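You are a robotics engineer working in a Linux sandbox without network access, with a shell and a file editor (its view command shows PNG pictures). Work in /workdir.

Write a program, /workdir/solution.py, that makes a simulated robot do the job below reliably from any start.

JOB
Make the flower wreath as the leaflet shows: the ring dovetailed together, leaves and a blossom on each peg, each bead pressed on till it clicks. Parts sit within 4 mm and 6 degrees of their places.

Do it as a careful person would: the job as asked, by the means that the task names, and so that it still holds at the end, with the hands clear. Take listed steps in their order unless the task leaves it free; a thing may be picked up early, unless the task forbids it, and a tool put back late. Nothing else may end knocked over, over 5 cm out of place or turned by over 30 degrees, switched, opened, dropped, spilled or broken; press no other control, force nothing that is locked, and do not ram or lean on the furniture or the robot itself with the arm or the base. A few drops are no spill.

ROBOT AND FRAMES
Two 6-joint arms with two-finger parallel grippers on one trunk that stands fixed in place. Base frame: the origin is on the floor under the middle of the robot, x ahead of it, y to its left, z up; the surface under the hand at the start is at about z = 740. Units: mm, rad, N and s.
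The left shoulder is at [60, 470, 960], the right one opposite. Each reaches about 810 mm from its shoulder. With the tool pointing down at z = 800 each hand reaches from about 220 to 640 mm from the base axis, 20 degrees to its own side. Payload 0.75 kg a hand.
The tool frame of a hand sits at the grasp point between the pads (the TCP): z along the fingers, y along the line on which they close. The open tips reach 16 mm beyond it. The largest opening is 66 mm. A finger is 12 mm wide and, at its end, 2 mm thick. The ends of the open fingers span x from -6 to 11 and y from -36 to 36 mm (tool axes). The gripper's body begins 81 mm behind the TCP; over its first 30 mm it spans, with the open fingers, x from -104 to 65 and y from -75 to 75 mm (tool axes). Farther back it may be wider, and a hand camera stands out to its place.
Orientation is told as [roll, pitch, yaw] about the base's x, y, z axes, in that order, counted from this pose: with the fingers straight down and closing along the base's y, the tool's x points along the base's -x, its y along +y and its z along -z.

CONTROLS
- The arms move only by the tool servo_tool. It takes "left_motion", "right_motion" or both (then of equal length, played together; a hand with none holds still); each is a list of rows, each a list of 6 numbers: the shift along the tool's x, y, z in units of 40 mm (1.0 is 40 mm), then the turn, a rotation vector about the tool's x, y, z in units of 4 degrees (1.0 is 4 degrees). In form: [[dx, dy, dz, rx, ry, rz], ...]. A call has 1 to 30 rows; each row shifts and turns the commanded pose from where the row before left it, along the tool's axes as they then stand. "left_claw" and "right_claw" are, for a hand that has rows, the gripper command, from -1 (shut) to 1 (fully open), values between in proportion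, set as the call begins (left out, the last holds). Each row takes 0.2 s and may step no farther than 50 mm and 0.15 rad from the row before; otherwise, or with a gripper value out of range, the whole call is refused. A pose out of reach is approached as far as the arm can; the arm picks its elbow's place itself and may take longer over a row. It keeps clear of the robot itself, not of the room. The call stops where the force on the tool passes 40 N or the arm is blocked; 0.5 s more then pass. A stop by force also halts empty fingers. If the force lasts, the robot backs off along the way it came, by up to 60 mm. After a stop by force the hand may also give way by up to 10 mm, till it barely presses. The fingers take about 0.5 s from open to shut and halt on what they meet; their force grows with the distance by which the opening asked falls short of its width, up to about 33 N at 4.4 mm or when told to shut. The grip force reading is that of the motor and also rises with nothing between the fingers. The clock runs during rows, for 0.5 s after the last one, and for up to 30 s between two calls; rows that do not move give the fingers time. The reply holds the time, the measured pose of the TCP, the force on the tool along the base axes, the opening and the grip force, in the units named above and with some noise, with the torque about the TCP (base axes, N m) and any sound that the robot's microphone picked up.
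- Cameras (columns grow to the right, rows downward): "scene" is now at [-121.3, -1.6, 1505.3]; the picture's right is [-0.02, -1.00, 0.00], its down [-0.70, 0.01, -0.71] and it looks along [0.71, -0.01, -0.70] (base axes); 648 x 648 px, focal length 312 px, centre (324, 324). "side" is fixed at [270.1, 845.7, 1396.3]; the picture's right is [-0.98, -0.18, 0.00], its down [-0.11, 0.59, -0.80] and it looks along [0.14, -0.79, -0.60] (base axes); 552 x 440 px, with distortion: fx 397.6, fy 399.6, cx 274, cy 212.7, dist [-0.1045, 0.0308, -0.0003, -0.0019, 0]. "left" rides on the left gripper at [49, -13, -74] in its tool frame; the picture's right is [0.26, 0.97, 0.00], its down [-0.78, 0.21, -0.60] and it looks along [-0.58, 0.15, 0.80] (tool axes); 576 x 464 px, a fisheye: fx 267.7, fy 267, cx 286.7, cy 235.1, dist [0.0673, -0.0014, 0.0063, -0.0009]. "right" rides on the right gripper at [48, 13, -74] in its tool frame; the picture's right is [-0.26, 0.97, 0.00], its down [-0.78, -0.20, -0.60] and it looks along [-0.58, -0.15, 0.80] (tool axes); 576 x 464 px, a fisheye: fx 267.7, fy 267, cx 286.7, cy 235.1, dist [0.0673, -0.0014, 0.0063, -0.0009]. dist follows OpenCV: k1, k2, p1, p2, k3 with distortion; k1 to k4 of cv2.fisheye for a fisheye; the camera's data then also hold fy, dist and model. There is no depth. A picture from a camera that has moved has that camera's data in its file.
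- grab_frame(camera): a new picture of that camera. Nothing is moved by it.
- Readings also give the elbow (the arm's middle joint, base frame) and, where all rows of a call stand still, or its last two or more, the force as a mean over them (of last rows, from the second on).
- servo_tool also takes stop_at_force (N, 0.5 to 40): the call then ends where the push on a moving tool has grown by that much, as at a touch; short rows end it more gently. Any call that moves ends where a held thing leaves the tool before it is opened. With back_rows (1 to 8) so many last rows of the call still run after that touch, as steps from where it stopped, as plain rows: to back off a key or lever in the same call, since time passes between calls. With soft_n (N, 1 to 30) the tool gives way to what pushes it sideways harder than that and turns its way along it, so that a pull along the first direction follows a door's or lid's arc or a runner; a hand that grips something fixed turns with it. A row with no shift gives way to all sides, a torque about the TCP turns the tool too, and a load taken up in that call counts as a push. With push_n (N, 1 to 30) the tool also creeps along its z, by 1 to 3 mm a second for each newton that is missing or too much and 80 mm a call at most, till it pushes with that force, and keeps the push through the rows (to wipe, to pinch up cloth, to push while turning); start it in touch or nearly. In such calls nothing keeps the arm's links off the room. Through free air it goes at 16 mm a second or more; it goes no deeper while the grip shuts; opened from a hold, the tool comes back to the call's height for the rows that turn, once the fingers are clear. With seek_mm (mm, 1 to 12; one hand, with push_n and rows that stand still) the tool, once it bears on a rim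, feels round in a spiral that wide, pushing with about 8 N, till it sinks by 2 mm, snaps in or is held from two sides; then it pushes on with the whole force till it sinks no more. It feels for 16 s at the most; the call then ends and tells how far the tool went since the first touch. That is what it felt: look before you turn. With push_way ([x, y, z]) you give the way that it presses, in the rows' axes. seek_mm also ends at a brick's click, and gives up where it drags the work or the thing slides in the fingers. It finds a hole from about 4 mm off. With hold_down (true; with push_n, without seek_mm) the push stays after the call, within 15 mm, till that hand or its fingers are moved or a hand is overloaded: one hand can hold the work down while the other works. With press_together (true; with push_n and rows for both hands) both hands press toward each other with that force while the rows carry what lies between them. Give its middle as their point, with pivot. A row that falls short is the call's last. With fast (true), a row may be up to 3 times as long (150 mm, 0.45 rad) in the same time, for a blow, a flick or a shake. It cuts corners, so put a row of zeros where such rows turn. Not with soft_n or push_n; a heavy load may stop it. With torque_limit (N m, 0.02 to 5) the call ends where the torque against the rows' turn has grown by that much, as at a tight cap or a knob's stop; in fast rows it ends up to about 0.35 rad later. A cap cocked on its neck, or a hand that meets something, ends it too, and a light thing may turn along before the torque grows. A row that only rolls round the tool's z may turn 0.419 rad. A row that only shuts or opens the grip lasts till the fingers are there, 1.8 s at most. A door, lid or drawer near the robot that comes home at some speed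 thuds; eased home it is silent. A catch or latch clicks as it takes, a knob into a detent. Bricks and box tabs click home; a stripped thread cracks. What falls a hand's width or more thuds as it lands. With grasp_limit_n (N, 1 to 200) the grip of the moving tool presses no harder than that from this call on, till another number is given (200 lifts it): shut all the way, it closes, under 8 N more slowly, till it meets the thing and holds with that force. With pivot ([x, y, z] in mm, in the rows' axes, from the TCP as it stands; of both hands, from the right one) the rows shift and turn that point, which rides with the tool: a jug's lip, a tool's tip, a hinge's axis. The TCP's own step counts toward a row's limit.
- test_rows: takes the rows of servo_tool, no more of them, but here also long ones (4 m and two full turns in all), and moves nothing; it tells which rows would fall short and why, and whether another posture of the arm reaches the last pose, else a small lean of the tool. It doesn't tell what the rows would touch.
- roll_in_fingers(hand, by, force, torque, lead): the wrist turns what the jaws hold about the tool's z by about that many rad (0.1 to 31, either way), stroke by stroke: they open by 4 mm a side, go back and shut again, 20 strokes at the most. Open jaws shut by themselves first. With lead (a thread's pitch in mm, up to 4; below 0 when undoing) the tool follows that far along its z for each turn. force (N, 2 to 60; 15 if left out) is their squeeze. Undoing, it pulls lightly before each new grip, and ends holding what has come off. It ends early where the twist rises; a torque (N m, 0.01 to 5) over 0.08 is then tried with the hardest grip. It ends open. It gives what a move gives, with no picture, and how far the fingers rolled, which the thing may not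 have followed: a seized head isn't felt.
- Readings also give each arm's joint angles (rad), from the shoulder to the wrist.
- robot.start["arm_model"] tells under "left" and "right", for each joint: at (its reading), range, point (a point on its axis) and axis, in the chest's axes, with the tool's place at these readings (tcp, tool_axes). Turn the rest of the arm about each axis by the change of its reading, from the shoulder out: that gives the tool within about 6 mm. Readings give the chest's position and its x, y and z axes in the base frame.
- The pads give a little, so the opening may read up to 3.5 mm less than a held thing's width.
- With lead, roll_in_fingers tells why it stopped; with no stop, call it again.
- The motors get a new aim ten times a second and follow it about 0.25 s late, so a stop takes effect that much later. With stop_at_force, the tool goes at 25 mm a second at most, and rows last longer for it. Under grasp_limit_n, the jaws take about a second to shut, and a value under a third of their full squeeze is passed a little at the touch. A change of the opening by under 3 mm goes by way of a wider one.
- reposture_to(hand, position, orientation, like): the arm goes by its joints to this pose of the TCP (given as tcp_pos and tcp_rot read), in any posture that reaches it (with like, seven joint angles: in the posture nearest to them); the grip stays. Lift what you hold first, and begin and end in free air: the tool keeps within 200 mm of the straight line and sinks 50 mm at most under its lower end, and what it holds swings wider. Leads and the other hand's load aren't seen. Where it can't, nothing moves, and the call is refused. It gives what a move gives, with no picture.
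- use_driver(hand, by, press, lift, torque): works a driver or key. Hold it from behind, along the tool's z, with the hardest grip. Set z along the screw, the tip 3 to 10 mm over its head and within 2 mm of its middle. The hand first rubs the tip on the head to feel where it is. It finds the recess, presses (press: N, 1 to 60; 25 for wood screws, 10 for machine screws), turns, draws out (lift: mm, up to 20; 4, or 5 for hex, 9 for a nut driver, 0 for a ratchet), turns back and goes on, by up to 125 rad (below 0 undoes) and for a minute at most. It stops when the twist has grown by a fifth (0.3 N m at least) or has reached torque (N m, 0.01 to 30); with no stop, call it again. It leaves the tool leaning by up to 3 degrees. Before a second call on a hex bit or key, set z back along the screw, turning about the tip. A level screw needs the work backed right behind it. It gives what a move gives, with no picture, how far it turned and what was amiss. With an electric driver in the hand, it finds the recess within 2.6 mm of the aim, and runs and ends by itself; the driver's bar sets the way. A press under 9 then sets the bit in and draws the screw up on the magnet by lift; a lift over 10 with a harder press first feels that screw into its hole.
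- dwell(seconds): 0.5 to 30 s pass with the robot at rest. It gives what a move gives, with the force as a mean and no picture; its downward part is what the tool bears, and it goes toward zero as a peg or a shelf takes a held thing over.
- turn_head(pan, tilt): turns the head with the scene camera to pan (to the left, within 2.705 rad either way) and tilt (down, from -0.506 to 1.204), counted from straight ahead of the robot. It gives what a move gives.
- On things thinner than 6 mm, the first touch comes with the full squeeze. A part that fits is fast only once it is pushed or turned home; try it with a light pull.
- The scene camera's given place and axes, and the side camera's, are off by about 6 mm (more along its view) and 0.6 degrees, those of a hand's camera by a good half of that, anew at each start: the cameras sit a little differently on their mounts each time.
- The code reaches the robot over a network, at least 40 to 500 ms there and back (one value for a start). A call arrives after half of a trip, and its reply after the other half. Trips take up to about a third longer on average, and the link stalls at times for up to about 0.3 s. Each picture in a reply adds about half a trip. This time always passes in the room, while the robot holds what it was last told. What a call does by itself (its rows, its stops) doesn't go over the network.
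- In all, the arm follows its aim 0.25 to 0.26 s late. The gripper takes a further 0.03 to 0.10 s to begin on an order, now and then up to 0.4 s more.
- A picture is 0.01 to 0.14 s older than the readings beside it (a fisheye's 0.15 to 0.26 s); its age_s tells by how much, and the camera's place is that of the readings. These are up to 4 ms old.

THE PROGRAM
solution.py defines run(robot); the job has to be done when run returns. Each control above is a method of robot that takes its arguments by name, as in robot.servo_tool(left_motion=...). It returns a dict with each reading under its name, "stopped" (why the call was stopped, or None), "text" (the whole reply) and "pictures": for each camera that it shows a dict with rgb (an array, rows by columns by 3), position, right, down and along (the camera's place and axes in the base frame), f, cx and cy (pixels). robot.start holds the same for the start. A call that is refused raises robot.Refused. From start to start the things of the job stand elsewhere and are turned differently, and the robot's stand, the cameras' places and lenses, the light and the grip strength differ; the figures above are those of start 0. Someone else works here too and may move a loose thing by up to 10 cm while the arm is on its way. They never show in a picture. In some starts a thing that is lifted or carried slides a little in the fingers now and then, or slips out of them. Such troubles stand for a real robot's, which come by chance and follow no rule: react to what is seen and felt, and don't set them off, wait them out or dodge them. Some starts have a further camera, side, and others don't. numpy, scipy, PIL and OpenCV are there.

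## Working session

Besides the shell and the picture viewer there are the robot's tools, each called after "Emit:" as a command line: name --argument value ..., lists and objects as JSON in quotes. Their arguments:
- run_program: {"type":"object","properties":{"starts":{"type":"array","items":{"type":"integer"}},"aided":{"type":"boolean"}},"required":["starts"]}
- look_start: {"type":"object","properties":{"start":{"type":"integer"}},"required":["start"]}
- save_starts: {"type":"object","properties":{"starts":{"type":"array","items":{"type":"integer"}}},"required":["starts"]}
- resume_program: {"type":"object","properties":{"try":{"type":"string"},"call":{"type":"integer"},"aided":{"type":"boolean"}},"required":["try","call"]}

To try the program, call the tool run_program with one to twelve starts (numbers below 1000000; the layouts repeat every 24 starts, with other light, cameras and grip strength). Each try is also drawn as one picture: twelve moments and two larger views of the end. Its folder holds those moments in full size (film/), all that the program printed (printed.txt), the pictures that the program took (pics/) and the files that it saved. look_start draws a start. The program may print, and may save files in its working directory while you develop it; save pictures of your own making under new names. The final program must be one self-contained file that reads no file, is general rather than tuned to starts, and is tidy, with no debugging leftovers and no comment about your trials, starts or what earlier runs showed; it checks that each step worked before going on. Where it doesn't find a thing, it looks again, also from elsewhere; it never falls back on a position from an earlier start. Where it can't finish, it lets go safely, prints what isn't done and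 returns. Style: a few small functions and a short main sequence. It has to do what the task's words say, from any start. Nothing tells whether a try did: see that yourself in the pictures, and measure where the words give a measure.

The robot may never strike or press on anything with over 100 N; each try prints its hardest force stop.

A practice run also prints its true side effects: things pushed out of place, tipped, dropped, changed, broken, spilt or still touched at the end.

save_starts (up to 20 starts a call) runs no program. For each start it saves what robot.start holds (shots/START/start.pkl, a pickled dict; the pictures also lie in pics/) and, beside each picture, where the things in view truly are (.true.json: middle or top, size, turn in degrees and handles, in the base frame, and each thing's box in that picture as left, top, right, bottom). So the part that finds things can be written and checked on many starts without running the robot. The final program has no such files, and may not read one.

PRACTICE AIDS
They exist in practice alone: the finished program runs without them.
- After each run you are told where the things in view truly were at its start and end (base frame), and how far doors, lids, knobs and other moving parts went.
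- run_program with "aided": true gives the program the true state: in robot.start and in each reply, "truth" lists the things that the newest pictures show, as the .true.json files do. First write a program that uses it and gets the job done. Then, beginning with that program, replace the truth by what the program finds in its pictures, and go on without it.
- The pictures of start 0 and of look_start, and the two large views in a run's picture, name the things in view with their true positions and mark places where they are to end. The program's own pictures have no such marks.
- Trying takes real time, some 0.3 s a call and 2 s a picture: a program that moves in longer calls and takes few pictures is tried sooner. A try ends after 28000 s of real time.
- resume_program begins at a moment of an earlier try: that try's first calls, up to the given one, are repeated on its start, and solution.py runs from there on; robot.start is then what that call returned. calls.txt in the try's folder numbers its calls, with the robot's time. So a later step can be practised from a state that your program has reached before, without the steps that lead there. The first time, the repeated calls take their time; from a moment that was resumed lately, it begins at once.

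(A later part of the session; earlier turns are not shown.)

View /workdir/tmp/m.png

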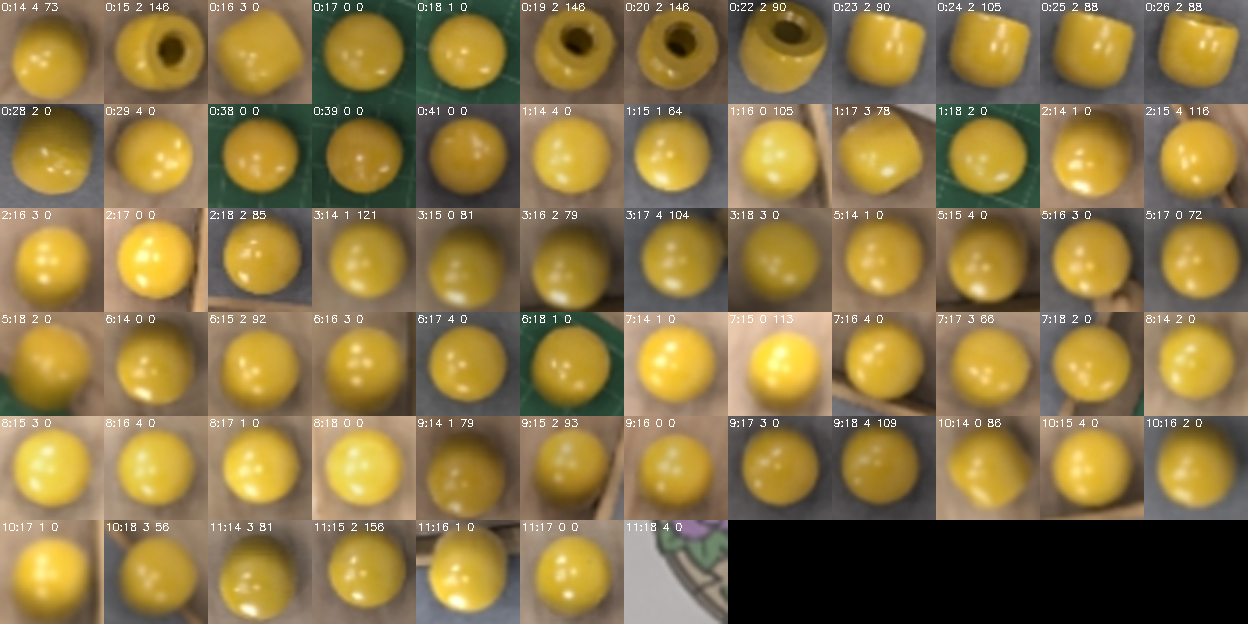

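```bash
cd /workdir && ls && ls src dev && wc -l src/*.py
```

```text
dev
log.txt
pics
runs
shots
solution.py
src
start0
tmp
dev:
a.py
b.py
base0.py
beads.json
beadset.py
build.py
cam.py
debug.py
e1.py
exp_fric.py
exp_ik.py
fake.py
fitbead.py
fitfinger.py
fitfric.py
fitik.py
fitseg.py
ikdata.py
kin.py
lg.sh
mont.py
mv.py
nsim.py
plot.py
rp.py
see.py
shapes0.py
short.py
sol.py
sub.py
t_survey.py
vis0.py

src:
a_geometry.py
b_parts.py
c_vision.py
d_arms.py
e_world.py
f_plan.py
g_skills.py
h_main.py
  105 src/a_geometry.py
  163 src/b_parts.py
  187 src/c_vision.py
  231 src/d_arms.py
  311 src/e_world.py
  212 src/f_plan.py
  270 src/g_skills.py
  118 src/h_main.py
 1597 total
```

```bash
cd /workdir && cat src/a_*.py src/b_*.py src/c_*.py
```

```text
"""Makes the flower wreath.

The head camera finds the parts. The hand cameras then follow their edges, and one Kalman
filter keeps the poses of all parts together with the errors of the arms' readings.
Lengths are in mm and angles in rad; a pose is a 4 x 4 matrix.
"""
import collections
import itertools

import cv2
import numpy as np
from numpy import pi, radians
from numpy.linalg import inv, norm, solve

UP = np.array([0.0, 0.0, 1.0])


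# ---------------------------------------------------------------------------- geometry

def pose(at=(0, 0, 0), turn=(0, 0, 0)):
    """The pose with this position and rotation vector."""
    T = np.eye(4)
    T[:3, :3] = cv2.Rodrigues(np.array(turn, float))[0]
    T[:3, 3] = at
    return T


def about(axis, angle):
    """A turn about the axis "x", "y" or "z"."""
    return pose(turn=np.eye(3)["xyz".index(axis)] * angle)


def stepped(T, step):
    """T after a shift and a turn along its own axes."""
    return T @ pose(step[:3], step[3:])


def step_to(A, B):
    """The step that leads from A to B."""
    D = inv(A) @ B
    return np.r_[D[:3, 3], cv2.Rodrigues(D[:3, :3])[0].ravel()]


def raised(T, height):
    return pose((0, 0, height)) @ T


def apply(T, points):
    """The points moved by a pose, or by each of many poses."""
    return np.asarray(points) @ np.swapaxes(T[..., :3, :3], -1, -2) + (T[:3, 3] if T.ndim == 2 else T[:, None, :3, 3])


def adjoint(T):
    """Turns a small step in T's own frame into the same step in the frame that T is given in."""
    R = T[:3, :3]
    return np.block([[R, np.cross(T[:3, 3], R.T).T], [np.zeros((3, 3)), R]])


def unit(v):
    return v / (norm(v, axis=-1, keepdims=True) + 1e-12)


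def polar(radius, angle):
    return np.stack([radius * np.cos(angle), radius * np.sin(angle)], -1)


def at_height(points, z):
    return np.concatenate([points, np.full(np.shape(points)[:-1] + (1,), z)], -1)


def yaw_of(T):
    return np.arctan2(T[1, 0], T[0, 0])


def tilt_of(T):
    return np.arccos(np.clip(T[..., 2, 2], -1, 1))


def flat(T, z):
    """T laid level at this height."""
    return pose((T[0, 3], T[1, 3], z), yaw_of(T) * UP)


def grid(low, high, cell):
    return np.stack(np.meshgrid(*(np.arange(a, b + cell / 2, cell) for a, b in zip(low, high)), indexing="ij"), -1)


def along_loop(corners, count):
    """Evenly spaced places on a closed polygon: the corner before each, and the share of that side."""
    run = np.r_[0, np.cumsum(norm(np.roll(corners, -1, 0) - corners, axis=1))]
    places = np.interp((np.arange(count) + 0.5) / count * run[-1], run, np.arange(len(run)))
    return places.astype(int), (places % 1)[:, None]


def sample(image, pixels, outside=0):
    """The image's values at these (column, row) places, given as a list or as a grid."""
    grid = np.asarray(pixels, np.float32)
    values = cv2.remap(image, grid if grid.ndim == 3 else grid[None], None, cv2.INTER_LINEAR,
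                       borderValue=outside)
    return values if grid.ndim == 3 else values[0]


def spread(xy, z, tilt, yaw):
    """The covariance of a pose from its deviations in mm and degrees."""
    return np.diag(np.r_[xy, xy, z, radians([tilt, tilt, yaw])] ** 2)
# ------------------------------------------------------------------ shapes of the parts

class Plate:
    """A flat outline (counter-clockwise) between two heights. With no hue it only hides others."""

    def __init__(self, outline, low, high, hue=None):
        self.outline, self.low, self.high, self.hue = np.array(outline, float), low, high, hue
        sides = np.roll(self.outline, -1, 0) - self.outline
        corner, share = along_loop(self.outline, int(min(norm(sides, axis=1).sum() / 1.7, 400)))
        self.rim = self.outline[corner] + sides[corner] * share
        self.ways = at_height(unit(sides[corner]), 0)
        self.cell = max(0.25, np.ptp(self.outline) / 600)
        self.origin = self.outline.min(0) - 12
        filled = np.zeros(((np.ptp(self.outline, axis=0) + 24) / self.cell).astype(int)[::-1], np.uint8)
        cv2.fillPoly(filled, [np.int32((self.outline - self.origin) / self.cell * 16)], 1, shift=4)
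        self.field = self.cell * (cv2.distanceTransform(1 - filled, cv2.DIST_L2, 5)
                                  - cv2.distanceTransform(filled, cv2.DIST_L2, 5))

    def beside(self, points):
        """How far the points lie outside the outline (12 mm at most)."""
        return np.minimum(sample(self.field, (points[..., :2] - self.origin) / self.cell, 12), 12)

    def crossings(self, points, eye):
        """For the sight lines to the points: how far they miss the solid before the points, and at all."""
        way = unit(eye - points)
        run = (np.linspace(self.low, self.high, 5)[:, None] - points[:, 2]) / (way[:, 2] + 1e-9)
        miss = self.beside(points + run[..., None] * way)
        return np.where(run > 1.2, miss, 12).min(0), miss.min(0)

    def edges(self, pixels, eye):
        """Edge points, their normals in the picture, which are creases, and the side's width in pixels."""
        count = len(self.rim)
        points = np.vstack([at_height(self.rim, self.high), at_height(self.rim, self.low)])
        ways = np.tile(self.ways, (2, 1))
        places = pixels(points)
        normals = unit(pixels(points + 0.1 * ways) - places)[:, ::-1] * (-1, 1)
        facing = (eye - points)[:, 0] * ways[:, 1] > (eye - points)[:, 1] * ways[:, 0]
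        side = facing * np.tile(abs(((places[:count] - places[count:]) * normals[:count]).sum(1)), 2)
        upper = np.arange(2 * count) < count
        keep = upper | (side > 3.5)
        return points[keep], normals[keep], (upper & (side > 1.5))[keep], side[keep]


class Lump(Plate):
    """The convex hull of some points."""

    def __init__(self, points, hue):
        self.points = np.array(points, float)
        hull = cv2.convexHull(np.float32(self.points[:, :2]))[:, 0]
        super().__init__(hull, self.points[:, 2].min(), self.points[:, 2].max(), hue)

    def edges(self, pixels, eye, count=48):
        places = pixels(self.points)
        hull = cv2.convexHull(np.float32(places), returnPoints=False)[:, 0]
        corner, share = along_loop(places[hull], count)
        a, b = hull[corner], hull[(corner + 1) % len(hull)]
        normals = unit(places[b] - places[a])[:, ::-1] * (1, -1)
        return self.points[a] * (1 - share) + self.points[b] * share, normals, np.zeros(count, bool), np.zeros(count)


class Bore(Lump):
    """A hole that only shows from below."""

    def edges(self, pixels, eye):
        return super().edges(pixels, eye, 20 * int(unit(eye)[2] < -0.3))


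def lathe(profile):
    return np.vstack([at_height(polar(r, np.arange(32) * pi / 16), z) for r, z in profile])


def oblong(x, y):
    return np.array([(x, y), (-x, y), (-x, -y), (x, -y)]) / 2


def disc(radius, at=(0, 0)):
    return polar(radius, np.arange(16) * pi / 8) + at


def segment_outline():
    """A sixth of the ring about its peg, x outward: the socket lies at +y, the tab at -y."""
    def end(sign, corners):
        return apply(about("z", sign * pi / 6), at_height(np.array(corners) + (RING, 0), 0))[:, :2]
    socket = end(1, [(6.6, -0.3), (10.1, -12.6), (-10.1, -12.6), (-6.6, -0.3)])
    tab = end(-1, [(-5.9, 0.3), (-9.5, -12), (9.5, -12), (5.9, 0.3)])
    outer, inner = (polar(r, np.linspace(-1, 1, 21) * (pi / 6 - 0.3 / r)) for r in (RING + 21, RING - 21))
    return np.vstack([outer, socket, inner[::-1], tab]) - (RING, 0)


def leaf_outline():
    quarter = np.array([(47, 0), (42.9, 3.6), (38, 6.7), (33.1, 8.4), (29.1, 8.8), (31.8, 12.2), (33.8, 16.6),
                        (35.2, 21.2), (30, 22.1), (24.8, 22.3), (19.5, 20.7), (14.7, 16.8), (10.3, 10.2)])
    half = np.vstack([quarter, (quarter * (-1, 1))[:0:-1]])
    return np.vstack([half, -half])


def petal_outline(tip, long, wide, turn):
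    """Five ellipses with these half axes, reaching out to the radius tip."""
    angle = radians(np.linspace(-36, 36, 15)[:-1])
    middle = tip - long
    a, b = (np.cos(angle) / long) ** 2 + (np.sin(angle) / wide) ** 2, middle * np.cos(angle) / long ** 2
    radius = (b + np.sqrt(b * b - a * ((middle / long) ** 2 - 1))) / a
    return np.vstack([polar(radius, angle + turn + k * 2 * pi / 5) for k in range(5)])


RING = 95
TABLE, MAT, PEG_TOP = 740, 743, 30
BLOSSOM_ORDER = ("blue", "purple", "pink", "purple", "blue")
BOARD = Plate(segment_outline(), 0, 8.7, "wood")
RIBBON = Plate([(15, 28), (10, 34), (-9, 34), (-13, 27), (-13, -27), (-9, -34), (10, -34), (15, -28)], 9, 26)
BEAD = Lump(lathe([(7.3, -7), (7.75, -4.4), (8, -1.9), (8, 0.8), (7.6, 3.1), (6.8, 4.7), (5.6, 5.8), (3.8, 6.5),
                   (0.5, 6.9)]), "yellow")
SHAPES = {
    "mat": [Plate(oblong(340, 270), 2.5, 3, "mat")],
    "tray": [Plate(oblong(334, 294), 9.9, 10, "felt"), Plate(oblong(340, 300), 0, 9.5)],
    "foot": [Plate(oblong(40, 420), 0, 0, "felt")],
    "leaflet": [Plate(oblong(300, 430), 0, 2)],
    "bow": [BOARD, RIBBON, Plate(oblong(16, 20) + (30, 0), 3, 6)],
    "segment": [BOARD, Lump(lathe([(2.9, 14), (2.9, 28.1), (1.8, 30)]), "peg"), Plate(oblong(8, 8), 9, 14)],
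    "leaf": [Plate(leaf_outline(), 0, 4, "green")],
    "bead": [BEAD, Bore(lathe([(3.4, -6.5)]), "black")],
    **{hue: [Plate(petal_outline(27.5, 13.38, 10.72, 0), 0, 2.9, hue),
             Plate(petal_outline(18.79, 8.94, 7.16, pi / 5), 2.9, 5.8, hue)] for hue in set(BLOSSOM_ORDER)},
}
SETS = {"bow": 1, "segment": 5, "leaf": 5, "blue": 2, "purple": 2, "pink": 1, "bead": 5}
RESTING = {**dict.fromkeys(SETS, TABLE + 20), "mat": TABLE, "tray": TABLE, "bow": MAT, "segment": TABLE + 5,
           "bead": TABLE + 10}
SEATS = {**dict.fromkeys(BLOSSOM_ORDER, pose((0, 0, 13))), "bow": pose(), "segment": pose(),
         "leaf": pose((0, 0, 9), pi / 2 * UP), "bead": pose((0, 0, 26))}
PLACES = {**dict.fromkeys(SETS, (1, 2, 3, 4, 5)), "bow": (0,), "blue": (1, 5), "purple": (2, 4), "pink": (3,)}
AREA = [((250, -720), (800, 800)), ((380, -520), (580, 560))]
LAYERS = {**dict.fromkeys(BLOSSOM_ORDER, 2), "bow": 0, "segment": 0, "leaf": 1, "bead": 3}
BEAD_LIES = [pose(), about("y", pi)] + [about("z", k * pi / 5) @ about("y", tilt) for k in range(10) for tilt in (1.6, 2.1, 2.6)]
SYMMETRY = {"leaf": 2, "blue": 5, "purple": 5, "pink": 5}

# One finger, from the middle of its tip's inner edge: x toward the camera, y outward, z ahead.
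TIP = np.array([(4.95, 0, 0), (-4.95, 0, 0), (4.95, 1.63, 0), (-10.35, 1.5, -15.55), (8.03, 8.67, -15.55),
                (-8.35, 4.67, -15.55)])
FINGER = np.array([(5, 0, 0), (-5, 0, 0), (5, 1.7, 0), (-5, 1.7, 0), (16, 5, -55), (16, 27, -55), (-29, 7, -72),
                   (-29, 30, -72), (16, 7, -75), (16, 30, -75)])
KNUCKLE = np.array([(x, y, z) for x, z in ((17, -55), (23, -61), (25, -68), (21, -75), (-20, -100))
                    for y in (6, 28)])


def round_ring(angle):
    """From a segment's frame to the frame that much farther round the ring."""
    return pose((-RING, 0, 0), angle * UP) @ pose((RING, 0, 0))


def spins(kind):
    """The turns about its axis that leave a part as it was."""
    count = 12 if kind == "bead" else SYMMETRY.get(kind, 1)
    return np.array([about("z", 2 * pi * k / count) for k in range(count)])


def joint(way):
    """Two points in the dovetail toward the next (1) or the former (-1) segment."""
    return apply(round_ring(way * pi / 6), [(-8, -6, 0), (8, -6, 0)])


def bead_height(tilt):
    """How high a bead's middle lies when its axis leans that far."""
    return -apply(about("y", tilt), BEAD.points)[:, 2].min()
# ----------------------------------------------------------------------------- pictures

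# Colours as (log red/green, log green/blue), counted from the grey of the trays' felt.
HUES = {"wood": (0.21, 0.38), "peg": (0.32, 0.46), "green": (-0.45, 0.59), "mat": (-0.45, 0.24),
        "blue": (-0.30, -0.16), "purple": (0.36, -0.39), "pink": (0.42, -0.12), "navy": (0, -0.8),
        "yellow": (0.13, 0.72), "table": (0.17, 0.23)}
GAMMA = 2.2


def chroma(rgb):
    levels = np.log(rgb + 4.0)
    return levels[..., :2] - levels[..., 1:]


def camera_pose(picture):
    """The camera's pose as the robot reads it."""
    u, _, v = np.linalg.svd(np.array([picture["right"], picture["down"], picture["along"]], float).T)
    T = pose(picture["position"])
    T[:3, :3] = u @ v
    return T


class View:
    """A picture with its lens, the pose it was taken from, its colour cast and its blind parts."""

    def __init__(self, picture, T, cast):
        self.rgb, self.T, self.cast = np.float32(picture["rgb"]), T, cast
        self.focal = np.array([picture["f"], picture.get("fy", picture["f"])])
        self.centre = np.array([picture["cx"], picture["cy"]])
        self.fisheye = picture.get("model") == "fisheye"
        self.bend = np.r_[1, picture.get("dist", [])[:4 if self.fisheye else 2]][::-1]
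        self.blind = cv2.dilate(np.uint8(cv2.blur(self.rgb.max(2), (5, 5)) < 5), np.ones((15, 15)))

    def pixels(self, points, T=None):
        """Where points show, given in the frame T or else in the base frame."""
        seen = apply(inv(self.T) if T is None else inv(self.T) @ T, points)
        off = np.hypot(seen[..., 0], seen[..., 1]) + 1e-9
        angle = np.arctan2(off, seen[..., 2])
        angle = angle if self.fisheye else np.tan(np.minimum(angle, 1.4))
        radius = angle * np.polyval(self.bend, np.minimum(angle, 1.5) ** 2)
        return seen[..., :2] * (radius / off)[..., None] * self.focal + self.centre

    def rays(self, pixels):
        """The sight lines through these pixels, along the base axes."""
        flat = (pixels - self.centre) / self.focal
        angle = radius = norm(flat, axis=-1, keepdims=True)
        for _ in range(10):
            angle = radius / np.polyval(self.bend, angle ** 2)
        angle = angle if self.fisheye else np.arctan(angle)
        return np.concatenate([unit(flat) * np.sin(angle), np.cos(angle)], -1) @ self.T[:3, :3].T

    def shows(self, pixels):
        return sample(self.blind, pixels, 1) == 0

    def likeness(self, rgb, hue):
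        """How well colours match a hue, from 0 to 1."""
        if hue == "black":
            return np.clip(1.2 - rgb.mean(-1) / 130, 0, 1)
        colour = chroma(rgb) - self.cast
        if hue == "felt":
            return np.clip(1.25 - norm(colour, axis=-1) / 0.25, 0, 1)
        a, b = np.array(HUES[hue]) / np.dot(HUES[hue], HUES[hue])
        along, across = colour @ (a, b), abs(colour @ (-b, a))
        return np.clip(np.minimum(along - 1.5 * across, 9 if hue == "yellow" else 5 - 2 * along), 0, 1)


def find_edges(view, solid, T, others, reach):
    """Seeks the solid's edges up to reach pixels from where they should show.

    others are (solid, pose) pairs that may hide it. Gives for each edge point that should show:
    the point, its normal, the pixel found, its weight (0 if none) and whether it must be found.
    """
    eye = view.T[:3, 3]
    points, normals, faint, side = solid.edges(lambda p: view.pixels(p, T), apply(inv(T), eye))
    places = view.pixels(points, T)
    if not len(points):
        return points, normals, places, side, faint
    visible = view.shows(places + 3 * normals) & view.shows(places - 3 * normals)
    if type(solid) is Plate:
        visible &= solid.crossings(points, apply(inv(T), eye))[0] > -0.4
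    for other, where in others:
        before, anywhere = other.crossings(apply(inv(where) @ T, points), apply(inv(where), eye))
        visible &= before > 0.8
        if other.hue == solid.hue or {other.hue, solid.hue} == {"wood", "peg"}:
            faint |= anywhere < 1.5
    points, normals, faint, side, places = (a[visible] for a in (points, normals, faint, side, places))
    if not len(points):
        return points, normals, places, side, faint
    run = np.arange(-reach - 2, reach + 2.1, 0.5)
    rgb = sample(view.rgb, places[:, None] + normals[:, None] * run[:, None])
    match, run = view.likeness(rgb, solid.hue), run[4:-4]
    level = rgb.mean((1, 2), keepdims=True) + 1
    light = (rgb / level) ** GAMMA * level / GAMMA
    change = light[:, 2:-6] - light[:, 6:-2]
    contrast = norm(change, axis=-1)
    right_way = np.where(faint[:, None], (change.sum(-1) > 0) | (solid.hue == "peg"),
                         np.clip(5 * (match[:, :-8] - match[:, 8:]), 0, 1))
    near = abs(run) <= np.where((side > 3.5) & (reach < 6), side / 2, reach)[:, None]
    score = contrast * np.clip(2 * match[:, :-8] - 0.5, 0, 1) * right_way * near
    rows, peak = np.arange(len(points)), score.argmax(1)
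    for _ in range(3):
        peak = peak.clip(1, len(run) - 2)
        a, b, c = (contrast[rows, peak + k] for k in (-1, 0, 1))
        offset = run[peak] + 0.25 * (c - a) / np.maximum(2 * b - a - c, abs(c - a) + 1e-6)
        peak += np.argmax([a, b, c], 0) - 1
    found = (score.max(1) > 8) & (b >= a) & (b >= c)
    weight = found * np.where(faint, 0.05 if solid.hue == "peg" else 0.3, 1) / (1 + (side * (side <= 3.5)) ** 2)
    return points, normals, places + normals * offset[:, None], weight, ~faint


class Fit:
    """The pose near T in which the solids best match the picture's edges.

    prior is T's covariance and guess a better pose to begin with. share is the part of the
    outline that was found again; (weight, pull) is the measurement in information form.
    """

    def __init__(self, view, solids, T, prior, others=(), guess=None):
        self.step = np.zeros(6) if guess is None else step_to(T, guess)
        scale = view.focal[0] / norm(T[:3, 3] - view.T[:3, 3])
        doubt = 3 * scale * np.sqrt(prior[0, 0] + prior[1, 1] + prior[5, 5] * abs(solids[0].outline).max() ** 2 / 2)
        first = np.clip(doubt, 3, max(3, min(16, 8 * scale))) if guess is None else max(3, min(7, 3 * scale))
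        for reach in [r for r in (16, 11, 7, 5, 3) if r <= first] + [2]:
            now = stepped(T, self.step)
            edges = [find_edges(view, s, now, [(o, now) for o in solids if o is not s] + list(others), reach)
                     for s in solids if s.hue]
            points, normals, found, trust, needed = (np.concatenate(column) for column in zip(*edges))
            self.hits = self.share = self.merit = 0
            if (trust > 0).sum() < 8:
                return
            for _ in range(3):
                miss = self.improve(view, T, prior, points, normals, found, trust, reach)
        self.T = stepped(T, self.step)
        hit = (trust > 0) & (abs(miss) < 1.1)
        self.hits, self.share = int(hit.sum()), (hit & needed).sum() / max(needed.sum(), 1)
        self.merit = self.hits * self.share

    def improve(self, view, T, prior, points, normals, found, trust, reach):
        """One robust Gauss-Newton step. Gives each edge's miss in pixels."""
        nudges = np.vstack([np.zeros(3), 0.01 * np.eye(3)])[:, None]
        misses = ((view.pixels(points + nudges, stepped(T, self.step)) - found) * normals).sum(-1)
        miss, slope = misses[0], (misses[1:] - misses[0]).T / 0.01
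        J = np.c_[slope, np.cross(points, slope)]
        trust = trust / (1 + (4 * miss / reach) ** 2)
        trust = trust / ((0.15 * reach) ** 2 * max(1, trust.sum() / 25))
        self.weight = (J.T * trust) @ J
        self.pull = self.weight @ self.step - J.T @ (trust * miss)
        self.step = solve(self.weight + inv(prior), self.pull)
        return miss


def search(view, kind, low, high, z, count):
    """The count best places for a part that lies flat at height z, between the corners low and high.

    Gives (score, pose) pairs, best first; a clear match scores about 1.
    """
    solid = SHAPES[kind][0]
    cell = 1.5 if kind in SETS else 4
    half = int((norm(solid.outline, axis=1).max() + 8) / cell)
    axes = [np.arange(a - half * cell, b + (half + 1) * cell, cell) for a, b in zip(low, high)]
    pixels = view.pixels(at_height(np.stack(np.meshgrid(*axes), -1), z + solid.high * (kind != "bead")))
    rgb, shown = sample(view.rgb, pixels), view.shows(pixels)
    match = view.likeness(rgb, solid.hue)
    if solid.hue in ("wood", "yellow"):
        match = np.clip((match - 0.45) / 0.45, 0, 1)
    ribbon = cv2.dilate(np.float32(view.likeness(rgb, "navy") > 0.3) * shown, np.ones((5, 5)))
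    match = np.float32(np.where(shown, np.maximum(match, 0.5 * ribbon * (kind == "bow")), 0.3))
    if kind not in SETS:
        yaws = radians(np.arange(-10, 11, 2.5))
    else:
        yaws = [0] if kind == "bead" else np.arange(0, 2 * pi / SYMMETRY.get(kind, 1), radians(7.5))
    best, turn = -np.inf, 0.0
    for yaw in yaws:
        stamp = np.zeros((2 * half + 1,) * 2, np.float32)
        outline = apply(about("z", yaw), at_height(solid.outline, 0))[:, :2]
        cv2.fillPoly(stamp, [np.int32((outline / cell + half) * 16)], 1, shift=4)
        stamp -= cv2.GaussianBlur(stamp, (0, 0), 6 / cell) * (1 - 0.3 * (kind in SETS) * stamp)
        score = cv2.matchTemplate(match, stamp / stamp[stamp > 0].sum(), cv2.TM_CCORR)
        best, turn = np.maximum(best, score), np.where(score > best, yaw, turn)
    if solid is BOARD:
        best *= (cv2.GaussianBlur(ribbon, (0, 0), 15 / cell)[half:-half, half:-half] > 0.08) == (kind == "bow")
    places = []
    for _ in range(count):
        _, score, _, (column, row) = cv2.minMaxLoc(best)
        places.append((score, pose((axes[0][column + half], axes[1][row + half], z), UP * turn[row, column])))
        cv2.circle(best, (column, row), int(0.8 * np.ptp(solid.outline, axis=0).min() / cell), -9, -1)
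    return places
```

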